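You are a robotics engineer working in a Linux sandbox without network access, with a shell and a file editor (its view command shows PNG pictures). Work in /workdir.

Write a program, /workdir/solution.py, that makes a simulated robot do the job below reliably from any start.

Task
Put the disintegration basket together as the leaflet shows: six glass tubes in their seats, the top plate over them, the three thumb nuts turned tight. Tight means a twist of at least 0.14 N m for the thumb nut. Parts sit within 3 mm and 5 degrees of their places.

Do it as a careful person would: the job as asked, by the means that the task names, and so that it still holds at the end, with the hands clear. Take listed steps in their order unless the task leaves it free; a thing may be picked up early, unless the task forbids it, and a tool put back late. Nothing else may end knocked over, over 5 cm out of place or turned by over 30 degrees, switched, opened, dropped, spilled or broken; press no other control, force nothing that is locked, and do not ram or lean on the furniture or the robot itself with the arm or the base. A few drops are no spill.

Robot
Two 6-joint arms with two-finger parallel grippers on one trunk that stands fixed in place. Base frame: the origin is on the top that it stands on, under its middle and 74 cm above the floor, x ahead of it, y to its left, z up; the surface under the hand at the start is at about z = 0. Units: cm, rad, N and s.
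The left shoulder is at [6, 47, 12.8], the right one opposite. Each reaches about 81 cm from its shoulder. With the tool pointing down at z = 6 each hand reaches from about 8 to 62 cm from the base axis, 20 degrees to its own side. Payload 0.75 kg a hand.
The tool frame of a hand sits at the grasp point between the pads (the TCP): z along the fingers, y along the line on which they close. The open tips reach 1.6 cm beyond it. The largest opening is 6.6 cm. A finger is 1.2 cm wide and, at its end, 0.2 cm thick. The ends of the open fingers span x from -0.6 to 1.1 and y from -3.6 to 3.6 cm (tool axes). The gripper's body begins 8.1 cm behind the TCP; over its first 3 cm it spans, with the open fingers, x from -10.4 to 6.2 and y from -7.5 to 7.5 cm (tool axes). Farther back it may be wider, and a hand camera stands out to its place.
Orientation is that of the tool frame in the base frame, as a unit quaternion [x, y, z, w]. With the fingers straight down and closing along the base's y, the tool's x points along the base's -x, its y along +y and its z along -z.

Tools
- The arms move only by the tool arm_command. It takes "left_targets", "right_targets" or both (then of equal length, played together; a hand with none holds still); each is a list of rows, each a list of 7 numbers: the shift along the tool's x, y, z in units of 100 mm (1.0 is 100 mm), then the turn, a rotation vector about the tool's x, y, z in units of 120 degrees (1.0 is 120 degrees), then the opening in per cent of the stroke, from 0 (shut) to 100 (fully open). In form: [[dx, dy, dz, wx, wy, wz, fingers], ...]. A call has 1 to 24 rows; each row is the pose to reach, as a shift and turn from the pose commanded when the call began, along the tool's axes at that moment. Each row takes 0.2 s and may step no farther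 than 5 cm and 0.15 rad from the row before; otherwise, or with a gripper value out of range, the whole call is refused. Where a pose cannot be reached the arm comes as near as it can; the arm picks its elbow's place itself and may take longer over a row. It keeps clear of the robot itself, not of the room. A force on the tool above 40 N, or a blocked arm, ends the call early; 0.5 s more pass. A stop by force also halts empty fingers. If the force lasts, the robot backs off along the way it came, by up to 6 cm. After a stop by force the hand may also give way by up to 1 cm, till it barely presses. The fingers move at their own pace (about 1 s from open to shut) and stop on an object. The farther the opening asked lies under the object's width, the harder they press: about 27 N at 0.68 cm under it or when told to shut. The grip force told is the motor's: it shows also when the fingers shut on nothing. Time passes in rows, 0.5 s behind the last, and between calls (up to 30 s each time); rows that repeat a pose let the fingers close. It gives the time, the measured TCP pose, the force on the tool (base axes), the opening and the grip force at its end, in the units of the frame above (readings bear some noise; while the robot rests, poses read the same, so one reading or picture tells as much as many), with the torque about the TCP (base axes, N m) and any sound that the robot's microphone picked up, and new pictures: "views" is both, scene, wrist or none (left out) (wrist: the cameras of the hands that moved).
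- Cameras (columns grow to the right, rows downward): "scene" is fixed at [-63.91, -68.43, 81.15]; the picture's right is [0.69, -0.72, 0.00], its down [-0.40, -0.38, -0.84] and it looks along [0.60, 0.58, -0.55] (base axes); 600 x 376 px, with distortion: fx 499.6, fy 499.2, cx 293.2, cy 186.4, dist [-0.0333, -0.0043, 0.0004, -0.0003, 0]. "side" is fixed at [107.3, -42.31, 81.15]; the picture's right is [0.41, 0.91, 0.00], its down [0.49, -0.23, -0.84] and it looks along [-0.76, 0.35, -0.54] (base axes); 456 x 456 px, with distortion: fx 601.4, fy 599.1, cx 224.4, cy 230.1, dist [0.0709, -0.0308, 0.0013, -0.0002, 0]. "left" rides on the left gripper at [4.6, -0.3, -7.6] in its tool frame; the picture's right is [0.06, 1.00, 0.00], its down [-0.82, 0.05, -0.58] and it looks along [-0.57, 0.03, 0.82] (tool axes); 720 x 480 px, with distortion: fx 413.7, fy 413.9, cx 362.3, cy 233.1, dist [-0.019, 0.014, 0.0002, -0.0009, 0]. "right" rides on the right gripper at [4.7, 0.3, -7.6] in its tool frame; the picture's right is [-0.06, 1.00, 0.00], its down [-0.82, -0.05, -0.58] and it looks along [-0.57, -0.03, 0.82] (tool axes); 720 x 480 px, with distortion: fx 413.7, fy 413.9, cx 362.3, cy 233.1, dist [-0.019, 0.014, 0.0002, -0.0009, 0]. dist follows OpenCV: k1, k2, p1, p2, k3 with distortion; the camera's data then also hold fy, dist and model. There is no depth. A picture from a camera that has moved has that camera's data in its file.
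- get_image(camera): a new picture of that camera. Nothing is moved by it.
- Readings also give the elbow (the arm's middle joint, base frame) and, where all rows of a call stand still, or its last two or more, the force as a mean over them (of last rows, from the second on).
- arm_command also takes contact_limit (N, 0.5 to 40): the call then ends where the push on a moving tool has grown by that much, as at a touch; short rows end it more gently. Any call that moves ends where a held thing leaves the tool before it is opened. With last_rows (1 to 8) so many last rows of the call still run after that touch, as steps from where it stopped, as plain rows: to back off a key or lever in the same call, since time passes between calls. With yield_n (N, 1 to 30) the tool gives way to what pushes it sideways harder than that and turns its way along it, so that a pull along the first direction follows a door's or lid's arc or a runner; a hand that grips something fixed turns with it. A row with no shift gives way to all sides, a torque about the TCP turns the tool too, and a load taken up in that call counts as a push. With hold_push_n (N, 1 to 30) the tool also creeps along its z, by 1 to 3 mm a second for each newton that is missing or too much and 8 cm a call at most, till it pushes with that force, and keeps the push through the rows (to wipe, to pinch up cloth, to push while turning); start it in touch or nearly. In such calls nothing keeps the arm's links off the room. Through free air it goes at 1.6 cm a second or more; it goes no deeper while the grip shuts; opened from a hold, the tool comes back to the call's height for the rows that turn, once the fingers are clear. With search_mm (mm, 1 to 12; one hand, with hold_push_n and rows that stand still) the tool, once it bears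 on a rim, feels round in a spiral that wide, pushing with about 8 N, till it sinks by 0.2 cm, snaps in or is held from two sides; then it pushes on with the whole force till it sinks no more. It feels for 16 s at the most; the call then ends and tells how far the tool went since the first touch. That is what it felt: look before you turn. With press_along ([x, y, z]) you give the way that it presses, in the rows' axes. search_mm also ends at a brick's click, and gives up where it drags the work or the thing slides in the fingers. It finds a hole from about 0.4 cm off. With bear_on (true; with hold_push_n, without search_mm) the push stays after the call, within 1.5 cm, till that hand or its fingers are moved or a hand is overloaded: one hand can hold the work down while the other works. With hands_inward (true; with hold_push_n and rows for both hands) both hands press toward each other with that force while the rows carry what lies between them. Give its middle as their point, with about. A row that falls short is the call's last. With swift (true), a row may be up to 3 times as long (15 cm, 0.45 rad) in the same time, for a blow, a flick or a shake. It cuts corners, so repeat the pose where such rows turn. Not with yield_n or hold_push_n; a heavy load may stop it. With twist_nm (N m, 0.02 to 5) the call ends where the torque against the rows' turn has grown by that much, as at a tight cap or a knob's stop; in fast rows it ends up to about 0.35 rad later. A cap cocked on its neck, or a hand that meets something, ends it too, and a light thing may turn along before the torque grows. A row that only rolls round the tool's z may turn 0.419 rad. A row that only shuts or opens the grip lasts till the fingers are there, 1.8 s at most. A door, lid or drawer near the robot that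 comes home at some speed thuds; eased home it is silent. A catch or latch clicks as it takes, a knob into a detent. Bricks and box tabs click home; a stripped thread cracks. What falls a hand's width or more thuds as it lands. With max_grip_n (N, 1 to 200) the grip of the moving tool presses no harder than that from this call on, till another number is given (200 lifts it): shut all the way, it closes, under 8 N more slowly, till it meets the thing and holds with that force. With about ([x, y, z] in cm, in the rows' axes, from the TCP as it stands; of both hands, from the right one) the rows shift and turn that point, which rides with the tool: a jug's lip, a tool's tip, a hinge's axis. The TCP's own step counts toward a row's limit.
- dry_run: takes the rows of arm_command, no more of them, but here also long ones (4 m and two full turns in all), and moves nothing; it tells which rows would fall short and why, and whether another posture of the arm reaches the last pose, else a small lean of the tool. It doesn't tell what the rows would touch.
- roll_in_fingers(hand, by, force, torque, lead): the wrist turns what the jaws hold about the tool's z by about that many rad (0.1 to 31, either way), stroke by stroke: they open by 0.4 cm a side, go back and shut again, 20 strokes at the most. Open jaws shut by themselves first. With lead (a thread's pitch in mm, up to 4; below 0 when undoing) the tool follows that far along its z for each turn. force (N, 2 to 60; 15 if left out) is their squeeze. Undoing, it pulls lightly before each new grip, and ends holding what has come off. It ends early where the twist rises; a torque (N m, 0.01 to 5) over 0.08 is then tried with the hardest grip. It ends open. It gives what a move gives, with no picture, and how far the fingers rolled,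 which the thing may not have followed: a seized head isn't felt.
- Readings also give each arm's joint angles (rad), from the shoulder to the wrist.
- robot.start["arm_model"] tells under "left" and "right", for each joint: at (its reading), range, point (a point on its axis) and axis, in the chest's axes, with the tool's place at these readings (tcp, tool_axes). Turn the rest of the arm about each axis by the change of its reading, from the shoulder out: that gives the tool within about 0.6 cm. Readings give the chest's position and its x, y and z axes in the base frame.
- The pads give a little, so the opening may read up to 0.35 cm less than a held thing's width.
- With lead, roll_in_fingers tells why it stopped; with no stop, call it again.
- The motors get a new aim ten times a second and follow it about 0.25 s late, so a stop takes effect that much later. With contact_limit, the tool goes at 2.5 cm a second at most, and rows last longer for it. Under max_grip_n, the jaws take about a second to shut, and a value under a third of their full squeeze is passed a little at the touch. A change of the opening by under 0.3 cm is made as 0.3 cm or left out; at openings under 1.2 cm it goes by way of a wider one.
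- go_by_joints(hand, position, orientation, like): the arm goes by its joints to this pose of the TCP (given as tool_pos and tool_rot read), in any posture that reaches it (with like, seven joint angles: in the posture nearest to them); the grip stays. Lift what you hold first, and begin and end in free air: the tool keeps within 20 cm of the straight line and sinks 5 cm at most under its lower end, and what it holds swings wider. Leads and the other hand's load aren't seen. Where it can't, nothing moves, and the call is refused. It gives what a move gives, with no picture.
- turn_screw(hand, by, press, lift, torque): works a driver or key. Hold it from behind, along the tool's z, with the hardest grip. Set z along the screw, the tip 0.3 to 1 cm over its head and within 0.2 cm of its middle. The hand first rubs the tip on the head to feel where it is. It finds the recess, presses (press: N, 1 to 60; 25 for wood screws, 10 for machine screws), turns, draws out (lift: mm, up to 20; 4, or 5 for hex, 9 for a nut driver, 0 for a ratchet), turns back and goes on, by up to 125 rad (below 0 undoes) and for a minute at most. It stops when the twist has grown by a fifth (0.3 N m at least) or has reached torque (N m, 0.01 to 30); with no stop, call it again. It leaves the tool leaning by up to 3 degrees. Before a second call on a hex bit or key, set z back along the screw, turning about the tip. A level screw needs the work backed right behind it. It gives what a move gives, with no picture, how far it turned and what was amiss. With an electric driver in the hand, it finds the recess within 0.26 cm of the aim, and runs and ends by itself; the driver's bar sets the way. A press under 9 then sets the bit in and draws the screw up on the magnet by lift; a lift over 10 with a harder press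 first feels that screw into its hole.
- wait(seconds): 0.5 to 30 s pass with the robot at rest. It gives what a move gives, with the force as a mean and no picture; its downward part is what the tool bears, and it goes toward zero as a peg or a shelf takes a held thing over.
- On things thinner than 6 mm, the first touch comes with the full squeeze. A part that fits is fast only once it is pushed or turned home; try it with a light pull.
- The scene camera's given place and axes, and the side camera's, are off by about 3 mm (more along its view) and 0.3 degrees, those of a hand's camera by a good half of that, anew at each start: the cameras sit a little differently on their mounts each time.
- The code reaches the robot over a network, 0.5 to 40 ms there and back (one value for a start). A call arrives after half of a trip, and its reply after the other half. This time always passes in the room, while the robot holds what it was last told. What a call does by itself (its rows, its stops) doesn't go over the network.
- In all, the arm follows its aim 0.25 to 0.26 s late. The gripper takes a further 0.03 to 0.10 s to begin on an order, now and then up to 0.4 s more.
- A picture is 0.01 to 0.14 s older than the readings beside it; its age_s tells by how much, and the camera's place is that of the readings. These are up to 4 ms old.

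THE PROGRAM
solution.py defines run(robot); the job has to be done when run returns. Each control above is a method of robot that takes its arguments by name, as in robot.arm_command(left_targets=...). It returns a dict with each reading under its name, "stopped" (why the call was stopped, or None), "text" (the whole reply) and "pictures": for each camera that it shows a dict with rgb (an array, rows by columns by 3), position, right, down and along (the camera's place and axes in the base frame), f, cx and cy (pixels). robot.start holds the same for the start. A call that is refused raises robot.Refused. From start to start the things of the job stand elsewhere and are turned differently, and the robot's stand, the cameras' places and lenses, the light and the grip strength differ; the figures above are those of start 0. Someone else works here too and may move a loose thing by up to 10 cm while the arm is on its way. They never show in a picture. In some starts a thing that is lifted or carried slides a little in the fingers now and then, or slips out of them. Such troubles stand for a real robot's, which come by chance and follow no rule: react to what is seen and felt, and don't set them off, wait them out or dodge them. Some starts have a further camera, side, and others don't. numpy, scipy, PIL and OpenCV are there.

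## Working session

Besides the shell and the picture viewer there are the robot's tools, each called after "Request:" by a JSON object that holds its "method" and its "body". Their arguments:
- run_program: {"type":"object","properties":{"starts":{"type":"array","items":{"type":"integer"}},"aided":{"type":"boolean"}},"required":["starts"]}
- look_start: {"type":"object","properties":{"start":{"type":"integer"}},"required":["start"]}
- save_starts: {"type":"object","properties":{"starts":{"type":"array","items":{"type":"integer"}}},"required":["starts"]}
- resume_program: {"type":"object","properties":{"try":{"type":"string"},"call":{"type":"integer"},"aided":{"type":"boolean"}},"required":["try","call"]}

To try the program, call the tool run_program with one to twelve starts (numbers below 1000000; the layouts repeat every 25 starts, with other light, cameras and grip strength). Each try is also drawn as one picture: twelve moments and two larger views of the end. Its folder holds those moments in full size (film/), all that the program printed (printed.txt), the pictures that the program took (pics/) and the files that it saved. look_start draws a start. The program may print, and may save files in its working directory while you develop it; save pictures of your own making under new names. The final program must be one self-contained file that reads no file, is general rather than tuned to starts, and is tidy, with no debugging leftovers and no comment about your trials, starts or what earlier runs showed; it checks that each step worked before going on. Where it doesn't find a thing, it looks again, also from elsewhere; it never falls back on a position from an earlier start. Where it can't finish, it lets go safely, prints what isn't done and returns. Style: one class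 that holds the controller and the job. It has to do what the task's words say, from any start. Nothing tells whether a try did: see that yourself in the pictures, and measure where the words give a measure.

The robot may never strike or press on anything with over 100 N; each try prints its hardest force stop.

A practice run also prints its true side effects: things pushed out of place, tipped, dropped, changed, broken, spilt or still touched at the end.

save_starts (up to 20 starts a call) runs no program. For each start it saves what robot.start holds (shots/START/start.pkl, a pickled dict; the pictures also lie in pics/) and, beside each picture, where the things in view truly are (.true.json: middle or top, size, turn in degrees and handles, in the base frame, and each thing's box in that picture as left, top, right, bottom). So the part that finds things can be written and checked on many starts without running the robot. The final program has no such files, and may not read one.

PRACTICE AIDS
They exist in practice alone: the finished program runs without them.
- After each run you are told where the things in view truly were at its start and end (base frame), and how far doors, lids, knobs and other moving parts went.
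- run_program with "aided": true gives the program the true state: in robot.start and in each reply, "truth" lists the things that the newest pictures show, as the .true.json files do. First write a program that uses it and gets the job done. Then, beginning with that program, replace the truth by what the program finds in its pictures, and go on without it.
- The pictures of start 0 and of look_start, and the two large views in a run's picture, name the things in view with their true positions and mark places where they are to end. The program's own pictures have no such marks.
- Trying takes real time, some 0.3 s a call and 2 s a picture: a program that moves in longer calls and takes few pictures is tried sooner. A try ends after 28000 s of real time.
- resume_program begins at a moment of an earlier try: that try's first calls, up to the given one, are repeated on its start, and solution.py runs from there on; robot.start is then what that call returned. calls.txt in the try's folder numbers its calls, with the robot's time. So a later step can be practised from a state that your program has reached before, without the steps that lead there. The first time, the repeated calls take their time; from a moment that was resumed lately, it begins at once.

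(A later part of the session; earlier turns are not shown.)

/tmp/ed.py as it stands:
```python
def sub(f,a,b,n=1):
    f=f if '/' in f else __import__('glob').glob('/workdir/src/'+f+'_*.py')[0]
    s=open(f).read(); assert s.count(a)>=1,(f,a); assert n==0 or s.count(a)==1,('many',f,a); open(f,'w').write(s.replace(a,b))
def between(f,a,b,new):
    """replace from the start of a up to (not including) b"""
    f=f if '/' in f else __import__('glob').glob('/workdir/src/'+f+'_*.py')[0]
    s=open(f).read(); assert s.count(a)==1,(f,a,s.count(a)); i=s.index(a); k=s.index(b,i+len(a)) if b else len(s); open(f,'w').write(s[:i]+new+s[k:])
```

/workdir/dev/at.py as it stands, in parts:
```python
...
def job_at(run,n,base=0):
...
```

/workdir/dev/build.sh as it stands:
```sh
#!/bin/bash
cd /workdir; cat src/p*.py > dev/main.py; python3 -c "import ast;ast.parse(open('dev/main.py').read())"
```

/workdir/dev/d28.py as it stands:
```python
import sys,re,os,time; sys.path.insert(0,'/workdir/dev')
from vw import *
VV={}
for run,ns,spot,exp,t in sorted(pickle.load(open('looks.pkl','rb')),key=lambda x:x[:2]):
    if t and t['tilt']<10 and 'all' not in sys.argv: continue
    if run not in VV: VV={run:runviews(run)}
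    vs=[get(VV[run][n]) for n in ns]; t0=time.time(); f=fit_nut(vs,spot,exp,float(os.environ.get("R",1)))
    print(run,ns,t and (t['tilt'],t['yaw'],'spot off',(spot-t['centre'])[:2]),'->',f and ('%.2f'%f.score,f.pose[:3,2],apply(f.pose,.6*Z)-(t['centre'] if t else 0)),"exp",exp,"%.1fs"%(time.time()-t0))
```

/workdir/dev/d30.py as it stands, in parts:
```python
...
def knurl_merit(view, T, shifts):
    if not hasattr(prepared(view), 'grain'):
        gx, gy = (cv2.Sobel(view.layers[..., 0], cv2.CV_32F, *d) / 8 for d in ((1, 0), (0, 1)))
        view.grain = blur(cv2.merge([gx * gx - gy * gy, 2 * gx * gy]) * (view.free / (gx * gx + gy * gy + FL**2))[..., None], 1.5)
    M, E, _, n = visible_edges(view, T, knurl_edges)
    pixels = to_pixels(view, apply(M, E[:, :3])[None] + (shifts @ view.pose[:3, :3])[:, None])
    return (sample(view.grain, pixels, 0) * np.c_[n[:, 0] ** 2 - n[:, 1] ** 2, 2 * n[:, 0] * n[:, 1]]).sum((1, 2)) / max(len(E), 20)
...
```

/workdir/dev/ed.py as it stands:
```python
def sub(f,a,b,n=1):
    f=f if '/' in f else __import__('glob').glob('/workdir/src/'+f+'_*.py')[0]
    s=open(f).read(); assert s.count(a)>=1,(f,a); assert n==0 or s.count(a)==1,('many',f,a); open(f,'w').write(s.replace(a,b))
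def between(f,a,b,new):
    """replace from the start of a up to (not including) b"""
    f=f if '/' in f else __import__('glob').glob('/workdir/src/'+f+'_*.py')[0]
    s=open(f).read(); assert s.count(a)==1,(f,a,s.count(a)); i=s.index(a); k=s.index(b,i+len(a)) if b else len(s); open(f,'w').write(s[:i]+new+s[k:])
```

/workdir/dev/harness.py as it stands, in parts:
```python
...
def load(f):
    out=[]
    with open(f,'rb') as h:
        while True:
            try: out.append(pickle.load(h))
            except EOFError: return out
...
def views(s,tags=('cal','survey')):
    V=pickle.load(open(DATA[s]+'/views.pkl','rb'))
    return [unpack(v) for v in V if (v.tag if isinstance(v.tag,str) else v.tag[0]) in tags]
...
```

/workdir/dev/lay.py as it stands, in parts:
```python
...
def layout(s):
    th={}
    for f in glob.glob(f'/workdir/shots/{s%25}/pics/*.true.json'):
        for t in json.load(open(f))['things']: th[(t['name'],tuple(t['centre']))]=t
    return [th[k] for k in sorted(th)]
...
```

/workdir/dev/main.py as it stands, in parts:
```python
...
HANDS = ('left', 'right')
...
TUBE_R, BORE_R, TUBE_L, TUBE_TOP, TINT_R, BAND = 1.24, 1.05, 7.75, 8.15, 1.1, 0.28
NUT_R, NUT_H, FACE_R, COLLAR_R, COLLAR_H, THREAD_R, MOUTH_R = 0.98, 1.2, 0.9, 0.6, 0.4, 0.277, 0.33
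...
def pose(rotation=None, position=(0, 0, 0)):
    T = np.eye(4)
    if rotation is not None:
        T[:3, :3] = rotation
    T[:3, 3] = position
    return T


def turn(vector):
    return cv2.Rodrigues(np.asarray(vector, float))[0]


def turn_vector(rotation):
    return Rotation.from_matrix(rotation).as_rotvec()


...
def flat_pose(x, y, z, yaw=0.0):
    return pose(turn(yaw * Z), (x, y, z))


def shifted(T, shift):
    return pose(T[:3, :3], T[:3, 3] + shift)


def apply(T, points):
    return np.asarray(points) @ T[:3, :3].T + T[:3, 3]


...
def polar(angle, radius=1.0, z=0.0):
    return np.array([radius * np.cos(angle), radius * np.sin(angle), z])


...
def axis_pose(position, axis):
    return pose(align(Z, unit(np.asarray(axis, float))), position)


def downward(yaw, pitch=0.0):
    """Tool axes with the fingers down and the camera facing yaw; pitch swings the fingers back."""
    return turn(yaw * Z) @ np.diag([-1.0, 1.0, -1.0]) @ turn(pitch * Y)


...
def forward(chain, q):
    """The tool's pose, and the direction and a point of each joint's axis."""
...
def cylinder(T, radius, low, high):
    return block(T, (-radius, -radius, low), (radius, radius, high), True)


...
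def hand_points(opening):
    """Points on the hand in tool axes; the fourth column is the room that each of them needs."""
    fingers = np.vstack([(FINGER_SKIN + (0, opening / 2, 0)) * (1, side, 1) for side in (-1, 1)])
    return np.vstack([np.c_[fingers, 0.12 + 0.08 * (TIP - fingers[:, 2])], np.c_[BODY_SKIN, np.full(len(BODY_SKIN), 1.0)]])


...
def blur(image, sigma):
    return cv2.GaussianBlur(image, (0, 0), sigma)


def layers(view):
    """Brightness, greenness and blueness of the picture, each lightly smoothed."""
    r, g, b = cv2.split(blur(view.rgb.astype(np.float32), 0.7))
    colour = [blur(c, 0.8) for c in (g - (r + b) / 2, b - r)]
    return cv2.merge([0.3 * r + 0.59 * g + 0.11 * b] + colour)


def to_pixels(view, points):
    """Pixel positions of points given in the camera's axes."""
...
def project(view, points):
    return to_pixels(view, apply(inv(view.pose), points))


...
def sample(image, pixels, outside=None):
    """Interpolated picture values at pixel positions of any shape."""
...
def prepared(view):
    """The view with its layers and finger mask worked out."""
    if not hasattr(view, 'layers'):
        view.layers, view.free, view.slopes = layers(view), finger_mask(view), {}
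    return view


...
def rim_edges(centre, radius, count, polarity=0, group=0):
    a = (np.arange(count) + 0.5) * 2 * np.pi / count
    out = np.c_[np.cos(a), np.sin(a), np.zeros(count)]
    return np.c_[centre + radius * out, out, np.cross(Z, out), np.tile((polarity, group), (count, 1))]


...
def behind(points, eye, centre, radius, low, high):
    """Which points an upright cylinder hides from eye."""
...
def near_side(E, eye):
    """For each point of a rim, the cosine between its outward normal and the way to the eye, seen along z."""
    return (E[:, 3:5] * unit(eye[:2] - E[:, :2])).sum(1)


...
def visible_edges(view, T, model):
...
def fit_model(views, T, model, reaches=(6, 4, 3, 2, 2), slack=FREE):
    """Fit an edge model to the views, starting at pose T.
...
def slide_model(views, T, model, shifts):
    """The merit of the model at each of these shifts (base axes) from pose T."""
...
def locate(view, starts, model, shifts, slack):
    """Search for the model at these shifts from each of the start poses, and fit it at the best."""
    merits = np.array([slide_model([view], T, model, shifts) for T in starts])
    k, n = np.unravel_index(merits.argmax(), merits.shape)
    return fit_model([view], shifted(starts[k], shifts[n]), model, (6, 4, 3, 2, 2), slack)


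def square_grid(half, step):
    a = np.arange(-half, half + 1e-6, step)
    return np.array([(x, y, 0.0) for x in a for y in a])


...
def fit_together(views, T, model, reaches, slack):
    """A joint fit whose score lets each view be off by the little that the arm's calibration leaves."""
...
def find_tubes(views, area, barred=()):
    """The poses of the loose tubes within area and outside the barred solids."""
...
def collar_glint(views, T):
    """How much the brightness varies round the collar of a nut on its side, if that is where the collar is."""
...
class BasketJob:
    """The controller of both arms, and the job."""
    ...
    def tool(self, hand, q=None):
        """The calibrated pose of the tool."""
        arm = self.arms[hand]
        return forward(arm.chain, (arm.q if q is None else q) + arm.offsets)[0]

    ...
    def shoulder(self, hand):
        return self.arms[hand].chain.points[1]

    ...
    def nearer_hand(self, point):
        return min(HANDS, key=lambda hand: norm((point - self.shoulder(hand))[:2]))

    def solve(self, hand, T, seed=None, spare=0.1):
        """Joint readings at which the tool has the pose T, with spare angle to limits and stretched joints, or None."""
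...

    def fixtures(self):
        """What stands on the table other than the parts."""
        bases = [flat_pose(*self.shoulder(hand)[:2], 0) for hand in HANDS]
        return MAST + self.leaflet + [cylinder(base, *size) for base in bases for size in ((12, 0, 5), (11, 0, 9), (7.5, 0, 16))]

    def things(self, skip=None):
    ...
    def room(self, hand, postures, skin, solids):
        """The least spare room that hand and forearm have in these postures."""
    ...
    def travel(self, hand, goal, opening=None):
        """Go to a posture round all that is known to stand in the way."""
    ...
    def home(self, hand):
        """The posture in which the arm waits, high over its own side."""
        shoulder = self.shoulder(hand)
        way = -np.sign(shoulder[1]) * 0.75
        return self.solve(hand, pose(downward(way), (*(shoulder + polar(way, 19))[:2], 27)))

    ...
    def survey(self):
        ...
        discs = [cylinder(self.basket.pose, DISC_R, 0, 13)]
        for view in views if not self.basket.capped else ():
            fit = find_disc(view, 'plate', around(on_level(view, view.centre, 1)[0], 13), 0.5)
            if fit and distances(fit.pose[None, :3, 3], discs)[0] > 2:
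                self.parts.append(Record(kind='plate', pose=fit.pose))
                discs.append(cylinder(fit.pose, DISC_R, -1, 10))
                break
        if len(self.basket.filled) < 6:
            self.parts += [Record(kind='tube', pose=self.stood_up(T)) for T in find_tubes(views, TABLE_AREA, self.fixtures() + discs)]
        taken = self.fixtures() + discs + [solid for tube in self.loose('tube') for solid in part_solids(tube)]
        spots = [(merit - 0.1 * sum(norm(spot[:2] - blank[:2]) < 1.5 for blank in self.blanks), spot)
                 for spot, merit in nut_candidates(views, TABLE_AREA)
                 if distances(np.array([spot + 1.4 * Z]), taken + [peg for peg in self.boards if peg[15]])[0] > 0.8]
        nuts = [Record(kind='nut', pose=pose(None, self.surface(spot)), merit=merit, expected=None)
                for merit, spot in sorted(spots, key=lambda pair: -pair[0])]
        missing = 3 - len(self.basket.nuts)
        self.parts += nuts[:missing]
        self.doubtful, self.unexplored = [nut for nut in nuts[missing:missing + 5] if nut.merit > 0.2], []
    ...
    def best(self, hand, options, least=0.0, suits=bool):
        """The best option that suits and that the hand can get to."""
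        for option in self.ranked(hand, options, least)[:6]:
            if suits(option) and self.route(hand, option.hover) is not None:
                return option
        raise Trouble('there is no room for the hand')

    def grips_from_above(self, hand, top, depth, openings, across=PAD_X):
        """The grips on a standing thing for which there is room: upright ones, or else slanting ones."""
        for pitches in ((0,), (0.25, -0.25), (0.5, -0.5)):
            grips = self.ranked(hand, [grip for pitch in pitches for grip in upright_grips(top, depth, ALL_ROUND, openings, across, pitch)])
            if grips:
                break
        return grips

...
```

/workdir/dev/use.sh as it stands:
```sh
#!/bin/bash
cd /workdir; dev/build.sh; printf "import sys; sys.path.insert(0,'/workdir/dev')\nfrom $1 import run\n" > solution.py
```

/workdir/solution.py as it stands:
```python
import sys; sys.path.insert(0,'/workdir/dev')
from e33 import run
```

```bash
cd /workdir/dev; cat > /tmp/p.py <<'E'
from ed import *
between('p4','def fit_nut(','def tube_in_seat','''def knurl_merit(view, T, shifts):
    """How well the grain of the picture matches the stripes on the side of a nut, at each of these shifts from pose T."""
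    if 'grain' not in prepared(view).slopes:
        gx, gy = (cv2.Sobel(view.layers[..., 0], cv2.CV_32F, *d) / 8 for d in ((1, 0), (0, 1)))
        scale = view.free / (gx * gx + gy * gy + 25)
        view.slopes['grain'] = blur(cv2.merge([(gx * gx - gy * gy) * scale, 2 * gx * gy * scale]), 1.5)
    M, E, _, normals = visible_edges(view, T, knurl_edges)
    pixels = to_pixels(view, apply(M, E[:, :3])[None] + (shifts @ view.pose[:3, :3])[:, None])
    x, y = normals.T
    return (sample(view.slopes['grain'], pixels, 0) * np.c_[x * x - y * y, 2 * x * y]).sum((1, 2)) / max(len(E), 20)


def fit_lying_nut(views, spot, expected, shifts):
    """The best fit of a nut on its side; expected is the likely direction of its axis."""
    middle, slack, fits = (COLLAR_H + NUT_H) / 2, (0.05, 0.05, 0.001, 0.1, 0.1, 0.1), []
    lying = [axis_pose(spot + NUT_R * Z - polar(a, middle), polar(a)) for a in np.radians(np.arange(0, 180, 7.5))]
    merits = np.array([sum(knurl_merit(view, T, shifts) for view in views) for T in lying])
    k, n = np.unravel_index(merits.argmax(), merits.shape)
    for flip in (np.eye(4), pose(turn(np.pi * X), 2 * middle * Z)):
        T = shifted(lying[k], shifts[n]) @ flip
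        each = [locate(view, [T], nut_edges, square_grid(0.36, 0.04), slack) for view in views]
        score, glint = np.mean([(fit.score, collar_glint(view, fit.pose)) for view, fit in zip(views, each)], axis=0)
        fits.append(Record(pose=fit_model(views, T, nut_edges, (5, 3, 2), slack).pose, score=score,
                           merit=score + 0.5 * glint + (0 if expected is None else T[:3, 2] @ expected)))
    return max(fits, key=lambda fit: fit.merit)


def fit_nut(views, spot, expected=None, reach=1.8):
    """The best fit of a nut near spot, which lies on the surface that bears it, or None.

    The nut may be upright, upside down or on its side.
    """
    shifts, fits = square_grid(reach, 0.07), []
    for T in (axis_pose(spot, Z), axis_pose(spot + NUT_H * Z, -Z)):
        start = shifted(T, shifts[slide_model(views[:1], T, nut_edges, shifts).argmax()])
        fits.append(fit_together(views, start, nut_edges, (6, 4, 3, 2), [0.01, 0.01, 0.001, 0.3, 0.3, 0.3]))
    fit = fits[0] if fits[0].score > fits[1].score + 0.1 else fits[1]
    if fit.score < 0.75:
        fit = max(fit, fit_lying_nut(views, spot, expected, square_grid(reach, 0.12)), key=lambda fit: fit.score)
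    return fit if fit.score > 0.58 else None


''')
between('p4','def collar_glint(','def knurl_merit','''def collar_glint(view, T):
    """How much the brightness varies round the collar of a nut on its side, if that is where the collar is."""
    eye = apply(inv(T), view.pose[:3, 3])
    E = rim_edges(0.15 * Z, COLLAR_R, 48)
    E = E[(near_side(E, eye) > 0.4) & ~behind(E, eye, 0 * Z, NUT_R + 0.1, COLLAR_H, NUT_H)]
    if len(E) <= 8:
        return 0.0
    brightness = sample(view.layers, project(view, apply(T, E[:, :3])))[:, 0]
    return np.log((np.percentile(brightness, 90) + 20) / (np.percentile(brightness, 25) + 20))


''')
E
python3 /tmp/p.py 2>&1 || PYTHONPATH=. python3 /tmp/p.py; ./build.sh; grep -n "def fit_nut\|def tube_in_seat\|def collar_glint\|def knurl_merit" main.py; R=1.8 timeout 550 python3 d28.py all 2>&1 | sed 's/array//g' | awk '{print}' | cut -c1-190 > /tmp/o.txt; wc -l /tmp/o.txt; grep -c "(0, " /tmp/o.txt;  grep -v "(0, \|start14" /tmp/o.txt | cut -c1-170 | head -50; grep "(0, " /tmp/o.txt | grep -v "0.,  *1.\])\|0., 1.\])" | head
```

```text
907:def collar_glint(view, T):
918:def knurl_merit(view, T, shifts):
945:def fit_nut(views, spot, expected=None, reach=1.8):
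960:def tube_in_seat(view, basket, seat):
76 /tmp/o.txt
33
034_start0 [688, 690, 692] (90, 174.0, 'spot off', ([-0.62, -0.25])) -> ('0.83', ([-0.12, -0.99, -0.02]), ([-0.08, -0.03, -0.12])) exp None 0.4s
034_start0 [711, 713, 715] (90, -148.0, 'spot off', ([-0.11, -0.28])) -> ('0.74', ([ 0.54, -0.84,  0.03]), ([-0.11, -0.11, -0.1 ])) exp [ 0.5  -0.87  0.02] 0.4s
034_start0 [956, 958, 960] (90, -148.0, 'spot off', ([-0.95, -0.75])) -> ('0.82', ([ 0.45, -0.89,  0.03]), ([ 0.03, -0.11, -0.13])) exp None 0.4s
034_start0 [1018, 1020, 1022] (90, -148.0, 'spot off', ([-0.95, -0.62])) -> ('0.79', ([ 0.53, -0.85, -0.03]), ([-0.11, -0.05, -0.07])) exp None 0.5s
034_start0 [1090, 1092, 1094] (90, -148.0, 'spot off', ([-0.95, -0.62])) -> ('0.76', ([ 0.51, -0.86,  0.01]), ([-0.07, -0.19, -0.23])) exp None 0.5s
034_start13 [630, 632, 634] (180, -84.0, 'spot off', ([-0.18, -0.15])) -> ('0.72', ([ 0.,  0., -1.]), ([ 0.27,  0.13, -0.01])) exp None 0.4s
034_start13 [654, 656, 658] (90, 105.0, 'spot off', ([ 0.05, -0.23])) -> ('0.76', ([-0.96, -0.27, -0.01]), ([ 0.31,  0.19, -0.16])) exp [-0.96 -0.28 -0.  ] 0.4s
035_start0 [873, 875, 877] (90, 174.0, 'spot off', ([-0.62, -0.25])) -> ('0.76', ([-0.14, -0.99, -0.03]), ([ 0.  , -0.03, -0.08])) exp None 0.4s
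035_start0 [896, 898, 900] (180, 128.0, 'spot off', ([-0.69,  1.24])) -> ('0.82', ([-0.,  0., -1.]), ([-0.12, -0.28, -0.12])) exp [ 0.5  -0.86 -0.04] 0.1s
035_start0 [1138, 1140, 1142] (180, 128.0, 'spot off', ([-0.7 , -0.48])) -> ('0.83', ([ 0.,  0., -1.]), ([-0.08, -0.26, -0.13])) exp None 0.1s
035_start0 [1161, 1163, 1165] (180, 113.0, 'spot off', ([-0.23, -0.14])) -> ('0.79', ([-0.,  0., -1.]), ([-0.2 , -0.28, -0.09])) exp [ 0.01  0.   -1.  ] 0.1s
035_start0 [1184, 1186, 1188] (180, 112.0, 'spot off', ([-0.13, -0.1 ])) -> ('0.86', ([ 0., -0., -1.]), ([-0.09, -0.19, -0.1 ])) exp [-0.  0. -1.] 0.1s
035_start0 [1207, 1209, 1211] (180, 126.0, 'spot off', ([-0.14, -0.07])) -> ('0.82', ([ 0.,  0., -1.]), ([-0.14, -0.2 , -0.11])) exp [ 0.   -0.01 -1.  ] 0.1s
035_start0 [1230, 1232, 1234] (180, 139.0, 'spot off', ([-0.19, -0.05])) -> ('0.76', ([-0.,  0., -1.]), ([-0.19, -0.23, -0.11])) exp [ 0. -0. -1.] 0.1s
035_start0 [1257, 1259, 1261] (178, 151.0, 'spot off', ([-0.12, -0.07])) -> ('0.78', ([-0.,  0., -1.]), ([-0.1 , -0.19, -0.13])) exp [-0.  0. -1.] 0.1s
035_start0 [1280, 1282, 1284] (180, -179.0, 'spot off', ([-0.22, -0.03])) -> ('0.87', ([ 0.,  0., -1.]), ([-0.14, -0.15, -0.13])) exp [-0. -0. -1.] 0.1s
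035_start0 [1304, 1306, 1308] (90, -150.0, 'spot off', ([-0.34, -0.11])) -> ('0.85', ([-0.56,  0.83,  0.04]), ([-0.02, -0.13, -0.19])) exp [-0.5   0.87  0.  ] 0.4s
035_start0 [1333, 1335, 1337] (90, -149.0, 'spot off', ([-0.24,  0.09])) -> ('0.79', ([-0.5 ,  0.87, -0.  ]), ([ 0.  , -0.17, -0.23])) exp [-0.5   0.87  0.03] 0.4s
035_start0 [1356, 1358, 1360] (90, -149.0, 'spot off', ([-0.3,  0.2])) -> ('0.80', ([-0.5 ,  0.86,  0.08]), ([-0.1 , -0.16, -0.24])) exp [-0.5   0.86  0.06] 0.5s
035_start10 [748, 750, 753] (90, -154.0, 'spot off', ([-1.27, -0.05])) -> ('0.68', ([ 0.47, -0.88, -0.01]), ([-0.76, -0.23, -0.01])) exp None 0.4s
035_start10 [819, 821, 823] None -> None exp None 0.5s
035_start10 [875, 877, 879] None -> None exp None 0.4s
035_start10 [931, 933, 935] None -> None exp None 0.4s
035_start10 [987, 989, 992] (90, -154.0, 'spot off', ([-1.02, -0.05])) -> ('0.72', ([ 0.47, -0.88, -0.  ]), ([-0.66, -0.13, -0.05])) exp None 0.4s
035_start13 [799, 801, 803] (90, -162.0, 'spot off', ([-0.98,  0.38])) -> ('0.66', ([ 0.37, -0.93,  0.01]), ([-0.36,  0.2 ,  0.01])) exp None 0.4s
035_start13 [1087, 1089, 1091] None -> None exp None 0.4s
```

```bash
cd /workdir/dev; cat lay.py | head -30; cat at.py; grep -n "bases" ../bak/src_ctx8/p5*; ls ../shots | head -30 | tr '\n' ' '
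```

```text
import json,glob,pickle,numpy as np
def layout(s):
    th={}
    for f in glob.glob(f'/workdir/shots/{s%25}/pics/*.true.json'):
        for t in json.load(open(f))['things']: th[(t['name'],tuple(t['centre']))]=t
    return [th[k] for k in sorted(th)]
if __name__=='__main__':
  for s in range(25):
    L=layout(s); f=lambda t:'(%.0f,%.0f,%.1f%s)'%(*t['centre'],'' if t['tilt']==0 else ' t%d'%t['tilt'])
    g=lambda n:' '.join(f(t) for t in L if t['name']==n)
    print(s,'F',g('basket frame'),'P',g('basket top plate'),'N',g('thumb nut'),'| T',g('basket tube'),'| L',[(round(t['centre'][0]),round(t['centre'][1]),round(t['yaw'])) for t in L if 'leaf' in t['name']])
  print(set(t['name'] for s in range(25) for t in layout(s)))
  print([t for t in layout(6) if t['name']=='thumb nut'])
import pickle,glob,re,numpy as np
from harness import *
import main
from main import *
np.set_printoptions(precision=2,suppress=True,linewidth=200)
_L={}
def log(run):
    if run not in _L: _L[run]=[x for x in load(f'/workdir/runs/{run}/log.pkl') if 'refused' not in x[2]]
    return _L[run]
def job_at(run,n,base=0):
    cks=sorted(int(re.findall(r'ck_(\d+)',f)[0]) for f in glob.glob(f'/workdir/runs/{run}/ck_*.pkl'))
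    c=max(k for k in cks if k<=n)
    j,_=restore(BasketJob,None,f'/workdir/runs/{run}/ck_{c}.pkl')
    L=log(run)
    for k in range(n-base,0,-1):
        if 'left_tool_pos' in L[k][2]: j.note(L[k][2]); break
    V=[v for v in load(f'/workdir/runs/{run}/views.pkl') if v.n<=n]
    if V and V[-1].n>=c:
        j.basket.__dict__.update(V[-1].basket.__dict__)
    for a in j.arms.values(): a.fingers=a.opening
    return j
def worst(j,hand,q,skin,solids):
    arm=j.arms[hand]; T,_,J=forward(arm.chain,q+arm.offsets)
    P=np.vstack([apply(T,skin[:,:3]),np.linspace(J[2],J[4],8)]); need=np.r_[skin[:,3],np.full(8,5.)]
    D=np.array([distances(P,[s])-need for s in solids]); k,i=np.unravel_index(D.argmin(),D.shape)
    return D.min(),k,len(solids),(skin[i,:3] if i<len(skin) else 'forearm'),P[i]
254:        bases = [flat_pose(*self.shoulder(hand)[:2], 0) for hand in HANDS]
255:        return MAST + self.leaflet + [cylinder(base, *size) for base in bases for size in ((11.0, 0, 2.5), (7.5, 0, 16))]
0 1 10 11 12 13 14 15 16 17 18 19 2 20 21 22 23 24 3 4 5 6 7 8 9 
```

```bash
cd /workdir/dev; cat > d31.py <<'E'
from at import *
from lay import layout
j=job_at('035_start18',300)
for a in j.arms.values(): a.offsets=np.zeros(6); a.load=None
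for h in HANDS: j.arms[h].q=j.home(h)
j.boards=[]; j.leaflet=[]; j.unexplored=[]
for s in range(25):
    for t in layout(s):
        c=np.array(t['centre'],float); h=j.nearer_hand(c); r=norm((c-j.shoulder(h))[:2])
        if r>18 or t['name'] not in('thumb nut','basket tube','basket top plate'): continue
        j.parts=[]
        if t['name']=='thumb nut': g=j.grips_from_above(h,pose(None,c+.6*Z),.9,(3.4,2.8),.2)
        elif t['name']=='basket tube': g=j.grips_from_above(h,pose(None,c+TUBE_L/2*Z),1.5,(3.9,3.3))
        else: g=j.grips_from_above(h,pose(None,c+2.33*Z),2.2,[3.2])
        try: b=j.best(h,g); b=b.pose[:3,2]
        except Trouble as e: b=e
        print(s,t['name'],c,t['tilt'],'r %.1f'%r,len(g),b)
E
python3 d31.py
```

```text
0 basket tube [10.4 35.1  3.9] 0 r 12.7 6 [-0.06  0.24 -0.97]
0 thumb nut [  8.4 -31.9   0.6] 0 r 15.3 11 [-0.12 -0.21 -0.97]
1 basket tube [12.  32.9  1.7] 83 r 15.3 12 [ 0.  0. -1.]
1 thumb nut [ 14.2 -31.1   0.6] 0 r 17.9 4 [ 0.  0. -1.]
2 basket tube [14.5 35.3  4.7] 0 r 14.5 14 [ 0.  0. -1.]
3 basket tube [ 9.2 33.1  3.9] 0 r 14.3 4 [ 0.  0. -1.]
4 basket tube [ 3.1 32.7  3.9] 0 r 14.6 12 [ 0.  0. -1.]
4 basket tube [14.7 34.3  3.9] 0 r 15.4 14 [ 0.  0. -1.]
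4 thumb nut [  1.6 -34.    0.6] 0 r 13.7 4 [ 0.06 -0.24 -0.97]
5 basket tube [ 8.7 34.3  3.9] 0 r 13.0 10 [ 0.    0.25 -0.97]
5 thumb nut [ 10.7 -34.4   0.6] 0 r 13.4 5 [-0.24 -0.42 -0.88]
6 basket tube [18.1 36.4  1.2] 90 r 16.1 13 [ 0.  0. -1.]
6 thumb nut [  5.3 -30.6   0.6] 180 r 16.4 16 [ 0.06 -0.24 -0.97]
6 thumb nut [ 14.9 -36.4   0.6] 0 r 13.8 4 [-0.12 -0.21 -0.97]
7 basket tube [17.5 38.3  3.9] 0 r 14.4 8 [ 0.  0. -1.]
8 thumb nut [ 17.1 -39.4   0.6] 0 r 13.5 6 [-0.42 -0.24 -0.88]
9 basket tube [ 8.7 29.3  3.9] 0 r 17.9 38 [ 0.  0. -1.]
9 thumb nut [ 17.  -37.5   1.4] 0 r 14.5 9 [-0.17 -0.17 -0.97]
10 basket tube [ 8.1 31.9  3.9] 0 r 15.2 12 [ 0.  0. -1.]
10 thumb nut [ 18.4 -37.7   1. ] 90 r 15.5 14 [-0.17 -0.17 -0.97]
10 thumb nut [ 18.7 -41.2   0.6] 0 r 14.0 4 [-0.21 -0.12 -0.97]
11 basket tube [13.7 32.5  3.9] 0 r 16.4 30 [ 0.  0. -1.]
11 thumb nut [ 10.8 -33.7   0.6] 0 r 14.1 6 [-0.12 -0.21 -0.97]
12 thumb nut [ 17.6 -39.9   1.4] 0 r 13.6 4 [-0.21 -0.12 -0.97]
13 basket tube [ 3.2 31.   3.9] 0 r 16.2 24 [ 0.  0. -1.]
13 thumb nut [  8.2 -33.8   1.4] 0 r 13.4 4 [-0.06 -0.24 -0.97]
13 thumb nut [ 17.8 -35.2   1.4] 0 r 16.7 16 [ 0.  0. -1.]
14 basket tube [ 7.5 34.1  3.9] 0 r 13.0 9 [-0.06  0.24 -0.97]
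14 basket tube [20.8 39.3  3.9] 0 r 16.7 34 [ 0.  0. -1.]
15 thumb nut [ 17.8 -34.4   0.6] 0 r 17.3 18 [-0.25  0.   -0.97]
16 basket tube [10.2 33.3  3.9] 0 r 14.3 6 [ 0.  0. -1.]
17 thumb nut [  7.5 -31.    0.6] 0 r 16.1 12 [ 0.06 -0.24 -0.97]
17 thumb nut [ 20.2 -36.2   1.4] 0 r 17.8 38 [ 0.  0. -1.]
18 basket tube [13.4 34.4  3.9] 0 r 14.6 14 [ 0.  0. -1.]
18 thumb nut [ 10.1 -31.    0.6] 0 r 16.5 14 [-0.12 -0.21 -0.97]
19 basket tube [ 8.3 31.3  3.9] 0 r 15.9 16 [ 0.  0. -1.]
19 thumb nut [ 14.2 -31.    1.4] 0 r 18.0 38 [ 0.  0. -1.]
20 basket tube [ 2.3 34.1  3.9] 0 r 13.4 13 [ 0.06  0.24 -0.97]
20 thumb nut [ 14.6 -36.3   0.6] 0 r 13.7 4 [-0.17 -0.17 -0.97]
21 basket tube [13.7 31.7  1.2] 90 r 17.1 37 [ 0.  0. -1.]
21 thumb nut [ 10.8 -33.9   0.6] 0 r 14.0 4 [-0.06 -0.24 -0.97]
22 basket tube [ 9.5 32.3  3.9] 0 r 15.1 14 [ 0.  0. -1.]
22 thumb nut [  6.5 -29.5   0.6] 0 r 17.5 20 [-0.   -0.25 -0.97]
24 basket tube [-0.6 33.8  3.9] 0 r 14.8 12 [ 0.  0. -1.]
24 basket tube [17.4 33.6  3.9] 0 r 17.6 38 [ 0.  0. -1.]
24 thumb nut [  4.  -30.2   0.6] 0 r 16.9 16 [-0.06 -0.24 -0.97]
```

```bash
cd /workdir/dev; python3 d31.py > /tmp/new.txt; sed 's/^for s in range(25):/BasketJob.fixtures=lambda self: MAST+[cylinder(flat_pose(*self.shoulder(h)[:2],0),*z) for h in HANDS for z in ((11,0,2.5),(7.5,0,16))]\nfor s in range(25):/' d31.py > /tmp/d31b.py; PYTHONPATH=. python3 /tmp/d31b.py > /tmp/old.txt; paste <(sed 's/\[[^]]*\] [0-9]* r/r/' /tmp/old.txt) <(sed 's/.* r [0-9.]* //' /tmp/new.txt) | grep -v "0.  0. -1.\].*0.  0. -1.\]"
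```

```text
	6 [-0.06  0.24 -0.97]
	11 [-0.12 -0.21 -0.97]
	12 [ 0.  0. -1.]
	4 [ 0.  0. -1.]
	14 [ 0.  0. -1.]
	4 [ 0.  0. -1.]
	12 [ 0.  0. -1.]
	14 [ 0.  0. -1.]
	4 [ 0.06 -0.24 -0.97]
	10 [ 0.    0.25 -0.97]
	5 [-0.24 -0.42 -0.88]
	13 [ 0.  0. -1.]
	16 [ 0.06 -0.24 -0.97]
	4 [-0.12 -0.21 -0.97]
	8 [ 0.  0. -1.]
	6 [-0.42 -0.24 -0.88]
	38 [ 0.  0. -1.]
	9 [-0.17 -0.17 -0.97]
	12 [ 0.  0. -1.]
	14 [-0.17 -0.17 -0.97]
	4 [-0.21 -0.12 -0.97]
	30 [ 0.  0. -1.]
	6 [-0.12 -0.21 -0.97]
	4 [-0.21 -0.12 -0.97]
	24 [ 0.  0. -1.]
	4 [-0.06 -0.24 -0.97]
	16 [ 0.  0. -1.]
	9 [-0.06  0.24 -0.97]
	34 [ 0.  0. -1.]
	18 [-0.25  0.   -0.97]
	6 [ 0.  0. -1.]
	12 [ 0.06 -0.24 -0.97]
	38 [ 0.  0. -1.]
	14 [ 0.  0. -1.]
	14 [-0.12 -0.21 -0.97]
	16 [ 0.  0. -1.]
	38 [ 0.  0. -1.]
	13 [ 0.06  0.24 -0.97]
	4 [-0.17 -0.17 -0.97]
	37 [ 0.  0. -1.]
	4 [-0.06 -0.24 -0.97]
	14 [ 0.  0. -1.]
	20 [-0.   -0.25 -0.97]
	12 [ 0.  0. -1.]
	38 [ 0.  0. -1.]
	16 [-0.06 -0.24 -0.97]Traceback (most recent call last):
  File "/tmp/d31b.py", line 1, in <module>
    from at import *
  File "/workdir/dev/at.py", line 3, in <module>
    import main
  File "/workdir/dev/main.py", line 12, in <module>
    import cv2
ModuleNotFoundError: No module named 'cv2'
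```

```bash
cd /workdir/dev; cp /tmp/d31b.py d31b.py; python3 d31b.py > /tmp/old.txt; paste <(sed 's/\[[^]]*\] [0-9]* r/r/' /tmp/old.txt) <(sed 's/.* r [0-9.]* //' /tmp/new.txt) | grep -v "0.  0. -1.\].*0.  0. -1.\]"; rm d31b.py
```

```text
0 basket tube r 12.7 18 [-0.06  0.24 -0.97]	6 [-0.06  0.24 -0.97]
0 thumb nut r 15.3 12 [ 0.  0. -1.]	11 [-0.12 -0.21 -0.97]
4 thumb nut r 13.7 14 [ 0.06 -0.24 -0.97]	4 [ 0.06 -0.24 -0.97]
5 basket tube r 13.0 20 [-0.17  0.17 -0.97]	10 [ 0.    0.25 -0.97]
5 thumb nut r 13.4 13 [-0.12 -0.21 -0.97]	5 [-0.24 -0.42 -0.88]
6 thumb nut r 16.4 30 [ 0.  0. -1.]	16 [ 0.06 -0.24 -0.97]
6 thumb nut r 13.8 2 [ 0.  0. -1.]	4 [-0.12 -0.21 -0.97]
8 thumb nut r 13.5 13 [-0.21 -0.12 -0.97]	6 [-0.42 -0.24 -0.88]
9 thumb nut r 14.5 8 [ 0.  0. -1.]	9 [-0.17 -0.17 -0.97]
10 thumb nut r 15.5 14 [ 0.  0. -1.]	14 [-0.17 -0.17 -0.97]
10 thumb nut r 14.0 2 [ 0.  0. -1.]	4 [-0.21 -0.12 -0.97]
11 thumb nut r 14.1 4 [ 0.  0. -1.]	6 [-0.12 -0.21 -0.97]
12 thumb nut r 13.6 14 [-0.24 -0.06 -0.97]	4 [-0.21 -0.12 -0.97]
13 thumb nut r 13.4 13 [-0.   -0.25 -0.97]	4 [-0.06 -0.24 -0.97]
14 basket tube r 13.0 20 [ 0.    0.25 -0.97]	9 [-0.06  0.24 -0.97]
15 thumb nut r 17.3 38 [ 0.  0. -1.]	18 [-0.25  0.   -0.97]
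17 thumb nut r 16.1 18 [ 0.  0. -1.]	12 [ 0.06 -0.24 -0.97]
18 thumb nut r 16.5 32 [ 0.  0. -1.]	14 [-0.12 -0.21 -0.97]
20 basket tube r 13.4 18 [ 0.06  0.24 -0.97]	13 [ 0.06  0.24 -0.97]
20 thumb nut r 13.7 15 [-0.06 -0.24 -0.97]	4 [-0.17 -0.17 -0.97]
21 thumb nut r 14.0 2 [ 0.  0. -1.]	4 [-0.06 -0.24 -0.97]
22 thumb nut r 17.5 38 [ 0.  0. -1.]	20 [-0.   -0.25 -0.97]
24 thumb nut r 16.9 36 [ 0.  0. -1.]	16 [-0.06 -0.24 -0.97]
```

```bash
cd /workdir/dev; cat e33.py; head -c 1500 ../runs/038_start10/printed.txt
```

```text
from trace_ import *
def run(robot):
    j=BasketJob(robot); h='right'; a=j.arms[h]; rng=np.random.default_rng(0); out=[]
    j.travel(h,j.home(h)); S=j.shoulder(h)
    begin=forward(a.chain,a.aim)[0]
    while len(out)<500:
        way=rng.uniform(-.3,1.9); p=S*(1,1,0)+polar(way,rng.uniform(9,24),rng.uniform(1.5,14))
        T=pose(turn(rng.uniform(0,1.0)*polar(rng.uniform(0,6.3)))@downward(rng.uniform(0,6.3)),p)
        q=j.solve(h,T)
        if q is None: continue
        Ms=[inv(begin)@j.tool(h,a.q+s*(q+ (0,0,0,0,0,0)-a.q)) for s in (.25,.5,.75)]+[inv(begin)@T]
        rows=[[*map(float,np.r_[M[:3,3]/10,turn_vector(M[:3,:3])/np.radians(120),100])] for M in Ms]
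        try: r=robot.dry_run(right_targets=rows)['text']
        except robot.Refused as e: r='REFUSED '+str(e)
        out.append((T,q,r))
    pickle.dump((a.chain,out),open('dry.pkl','wb'))
    for T,q,r in out[:8]: print(r[:300])
right hand would fall short: row 4 (row 4: the arm would meet the robot's body; short by 6.0 cm and 0.279 rad; no clear posture reaches the last pose from here)
every row is in reach
right hand would fall short: row 4 (row 4: the arm would meet the robot's body; short by 1.4 cm and 0.175 rad; no clear posture reaches the last pose from here)
right hand would fall short: row 4 (row 4: the arm would meet the robot's body; short by 4.6 cm and 0.506 rad; no clear posture reaches the last pose from here; it does with the tool turned by [-0.209, 0.157, -0.035] rad about the base axes)
right hand would fall short: row 4 (row 4: joint 6 at its end (1 is at the shoulder); short by 0.5 cm and 1.274 rad; another posture of the arm reaches the last pose)
every row is in reach
every row is in reach
every row is in reach
```

```bash
cd /workdir/dev; cat > e34.py <<'E'
from trace_ import *
def run(robot):
    j=BasketJob(robot); h='right'; a=j.arms[h]; out=[]
    j.travel(h,j.home(h)); S=j.shoulder(h)
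    begin=forward(a.chain,a.aim)[0]
    for way,z,rel,r in itertools.product((0.7,1.2,1.7),(1.9,),np.radians([0,45,90,135,180]),(13,14,15,16,17,18,19,21)):
        p=S*(1,1,0)+polar(way,r,z)
        T=pose(downward(way+rel),p)
        q=j.solve(h,T)
        if q is None: out.append((way,rel,r,T,None,'')); continue
        Ms=[inv(begin)@j.tool(h,a.q+s*(q-a.q)) for s in (.25,.5,.75)]+[inv(begin)@T]
        rows=[[*map(float,np.r_[M[:3,3]/10,turn_vector(M[:3,:3])/np.radians(120),50])] for M in Ms]
        try: t=robot.dry_run(right_targets=rows)['text']
        except robot.Refused as e: t='REFUSED '+str(e)
        out.append((way,rel,r,T,q,t))
    pickle.dump((a.chain,out),open('dry.pkl','wb'))
E
./use.sh e34
```

```text
(no output)
```

Request:
{"method": "run_program", "body": {"starts": [10], "aided": true}}

```text
start 10: the program ran to its end; ended at 6 s after 98 calls; force stops 0; side effects: none; picture: runs/039_start10/film.png
truly, at the start (base frame, cm): basket frame middle [24.9, -6.5, 4.6], turned -12.0 degrees; basket tube middle [8.1, 31.9, 3.9], turned -178.0 degrees; basket tube middle [15.7, 8.1, 3.9], turned 142.0 degrees; basket tube middle [28.9, 32.1, 1.3], turned -9.0 degrees; basket tube middle [23.6, 25.1, 4.7], turned -93.0 degrees; basket tube middle [21.9, 17.3, 4.7], turned -85.0 degrees; basket tube middle [25.2, 8.3, 3.9], turned -36.0 degrees; basket top plate middle [24.5, -19.4, 3.1], turned -103.0 degrees; thumb nut middle [18.4, -37.7, 1.0], turned -154.0 degrees; thumb nut middle [18.7, -41.2, 0.6], turned -6.0 degrees; thumb nut middle [35.3, -36.0, 0.6], turned -137.0 degrees; basket leaflet middle [44.0, -10.9, 13.3], turned -95.0 degrees; basket tube holder middle [19.7, 19.5, 1.0], turned -93.0 degrees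; top plate holder middle [19.4, -25.7, 0.4], turned -68.0 degrees
truly, at the end (base frame, cm): basket frame middle [24.9, -6.5, 4.6], turned -12.0 degrees; basket tube middle [8.1, 31.9, 3.9], turned -178.0 degrees; basket tube middle [15.7, 8.1, 3.9], turned 142.0 degrees; basket tube middle [28.9, 32.1, 1.3], turned -9.0 degrees; basket tube middle [23.6, 25.1, 4.7], turned -93.0 degrees; basket tube middle [21.9, 17.3, 4.7], turned -85.0 degrees; basket tube middle [25.2, 8.3, 3.9], turned -36.0 degrees; basket top plate middle [24.5, -19.4, 3.1], turned -103.0 degrees; thumb nut middle [18.4, -37.7, 1.0], turned -154.0 degrees; thumb nut middle [18.7, -41.2, 0.6], turned -6.0 degrees; thumb nut middle [35.3, -36.0, 0.6], turned -137.0 degrees; basket leaflet middle [44.0, -10.9, 13.3], turned -95.0 degrees; top plate holder middle [19.4, -25.7, 0.4], turned -68.0 degrees; basket tube holder middle [19.7, 19.5, 1.0], turned -93.0 degrees
```

```bash
cd /workdir/dev; cat > d32.py <<'E'
from at import *
j=job_at('035_start18',300)
for a in j.arms.values(): a.offsets=np.zeros(6); a.load=None
chain,out=pickle.load(open('../runs/039_start10/dry.pkl','rb')); j.arms['right'].chain=chain; j.leaflet=[]
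last=None
for way,rel,r,T,q,t in out:
    if (way,rel)!=last: print('\n',way,round(np.degrees(rel)),end=': '); last=way,rel
    if q is None: print(r,'-',end=' | '); continue
    print(r,'BODY' if 'body' in t else 'ok' if 'every' in t else '?','%.1f'%j.room('right',[q],hand_points(3.3),j.fixtures()),end=' | ')
E
python3 d32.py
```

```text
 0.7 0: 13 BODY -1.7 | 14 ok -0.9 | 15 ok -0.9 | 16 ok -0.9 | 17 ok -0.9 | 18 ok -0.2 | 19 ok 0.8 | 21 ok 2.8 | 
 0.7 45: 13 BODY -3.4 | 14 BODY -2.4 | 15 BODY -1.7 | 16 BODY -0.8 | 17 BODY -0.7 | 18 ok -0.5 | 19 ok 0.4 | 21 ok 2.3 | 
 0.7 90: 13 BODY -3.0 | 14 BODY -2.1 | 15 BODY -1.1 | 16 BODY -0.7 | 17 BODY -0.7 | 18 ok -0.7 | 19 ok -0.4 | 21 ok 1.5 | 
 0.7 135: 13 BODY -3.6 | 14 BODY -2.6 | 15 BODY -1.8 | 16 BODY -0.9 | 17 BODY -0.7 | 18 ok -0.7 | 19 ok -0.1 | 21 ok 1.2 | 
 0.7 180: 13 - | 14 - | 15 - | 16 - | 17 - | 18 - | 19 - | 21 - | 
 1.2 0: 13 BODY -1.7 | 14 ok -0.9 | 15 ok -0.9 | 16 ok -0.9 | 17 ok -0.9 | 18 ok -0.2 | 19 ok 0.8 | 21 ok 2.8 | 
 1.2 45: 13 BODY -3.4 | 14 BODY -2.4 | 15 BODY -1.7 | 16 BODY -0.8 | 17 ok -0.7 | 18 ok -0.5 | 19 ok 0.4 | 21 ok 2.3 | 
 1.2 90: 13 BODY -3.0 | 14 BODY -2.1 | 15 BODY -1.1 | 16 BODY -0.7 | 17 ok -0.7 | 18 ok -0.7 | 19 ok -0.4 | 21 ok 1.5 | 
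 1.2 135: 13 BODY -3.6 | 14 BODY -2.6 | 15 BODY -1.8 | 16 BODY -0.9 | 17 ok -0.7 | 18 ok -0.7 | 19 ok -0.1 | 21 ok 1.2 | 
 1.2 180: 13 - | 14 - | 15 - | 16 - | 17 - | 18 - | 19 - | 21 - | 
 1.7 0: 13 BODY -1.7 | 14 ok -0.9 | 15 ok -0.9 | 16 ok -0.9 | 17 ok -0.9 | 18 ok -0.2 | 19 ok 0.8 | 21 ok 2.8 | 
 1.7 45: 13 BODY -3.4 | 14 BODY -2.4 | 15 BODY -1.7 | 16 BODY -0.8 | 17 BODY -0.7 | 18 ok -0.5 | 19 ok 0.4 | 21 ok 2.3 | 
 1.7 90: 13 BODY -3.0 | 14 BODY -2.1 | 15 BODY -1.1 | 16 BODY -0.7 | 17 BODY -0.7 | 18 ok -0.7 | 19 ok -0.4 | 21 ok 1.5 | 
 1.7 135: 13 BODY -3.6 | 14 BODY -2.6 | 15 BODY -1.8 | 16 BODY -0.9 | 17 ? -0.7 | 18 ? -0.7 | 19 ? -0.1 | 21 ? 1.2 | 
 1.7 180: 13 - | 14 - | 15 - | 16 - | 17 - | 18 - | 19 - | 21 - | 
```

```bash
cd /workdir/dev; cat > p.py <<'E'
from ed import *
sub('p5','''    def fixtures(self):
        """What stands on the table other than the parts."""
        bases = [flat_pose(*self.shoulder(hand)[:2], 0) for hand in HANDS]
        return MAST + self.leaflet + [cylinder(base, *size) for base in bases for size in ((12, 0, 5), (11, 0, 9), (7.5, 0, 16))]
''','''    def fixtures(self, margin=1.0):
        """What stands on the table other than the parts, with the margin that the robot keeps round the arms' bases."""
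        bases = [flat_pose(*self.shoulder(hand)[:2], 0) for hand in HANDS]
        sizes = ((11 + margin, 0, 5), (10 + margin, 0, 9), (7.5, 0, 16))
        return MAST + self.leaflet + [cylinder(base, *size) for base in bases for size in sizes]
''')
sub('p6','find_tubes(views, TABLE_AREA, self.fixtures() + discs)','find_tubes(views, TABLE_AREA, self.fixtures(0) + discs)')
sub('p6','taken = self.fixtures() + discs','taken = self.fixtures(0) + discs')
E
python3 p.py; ./use.sh e31
```

```text
(no output)
```

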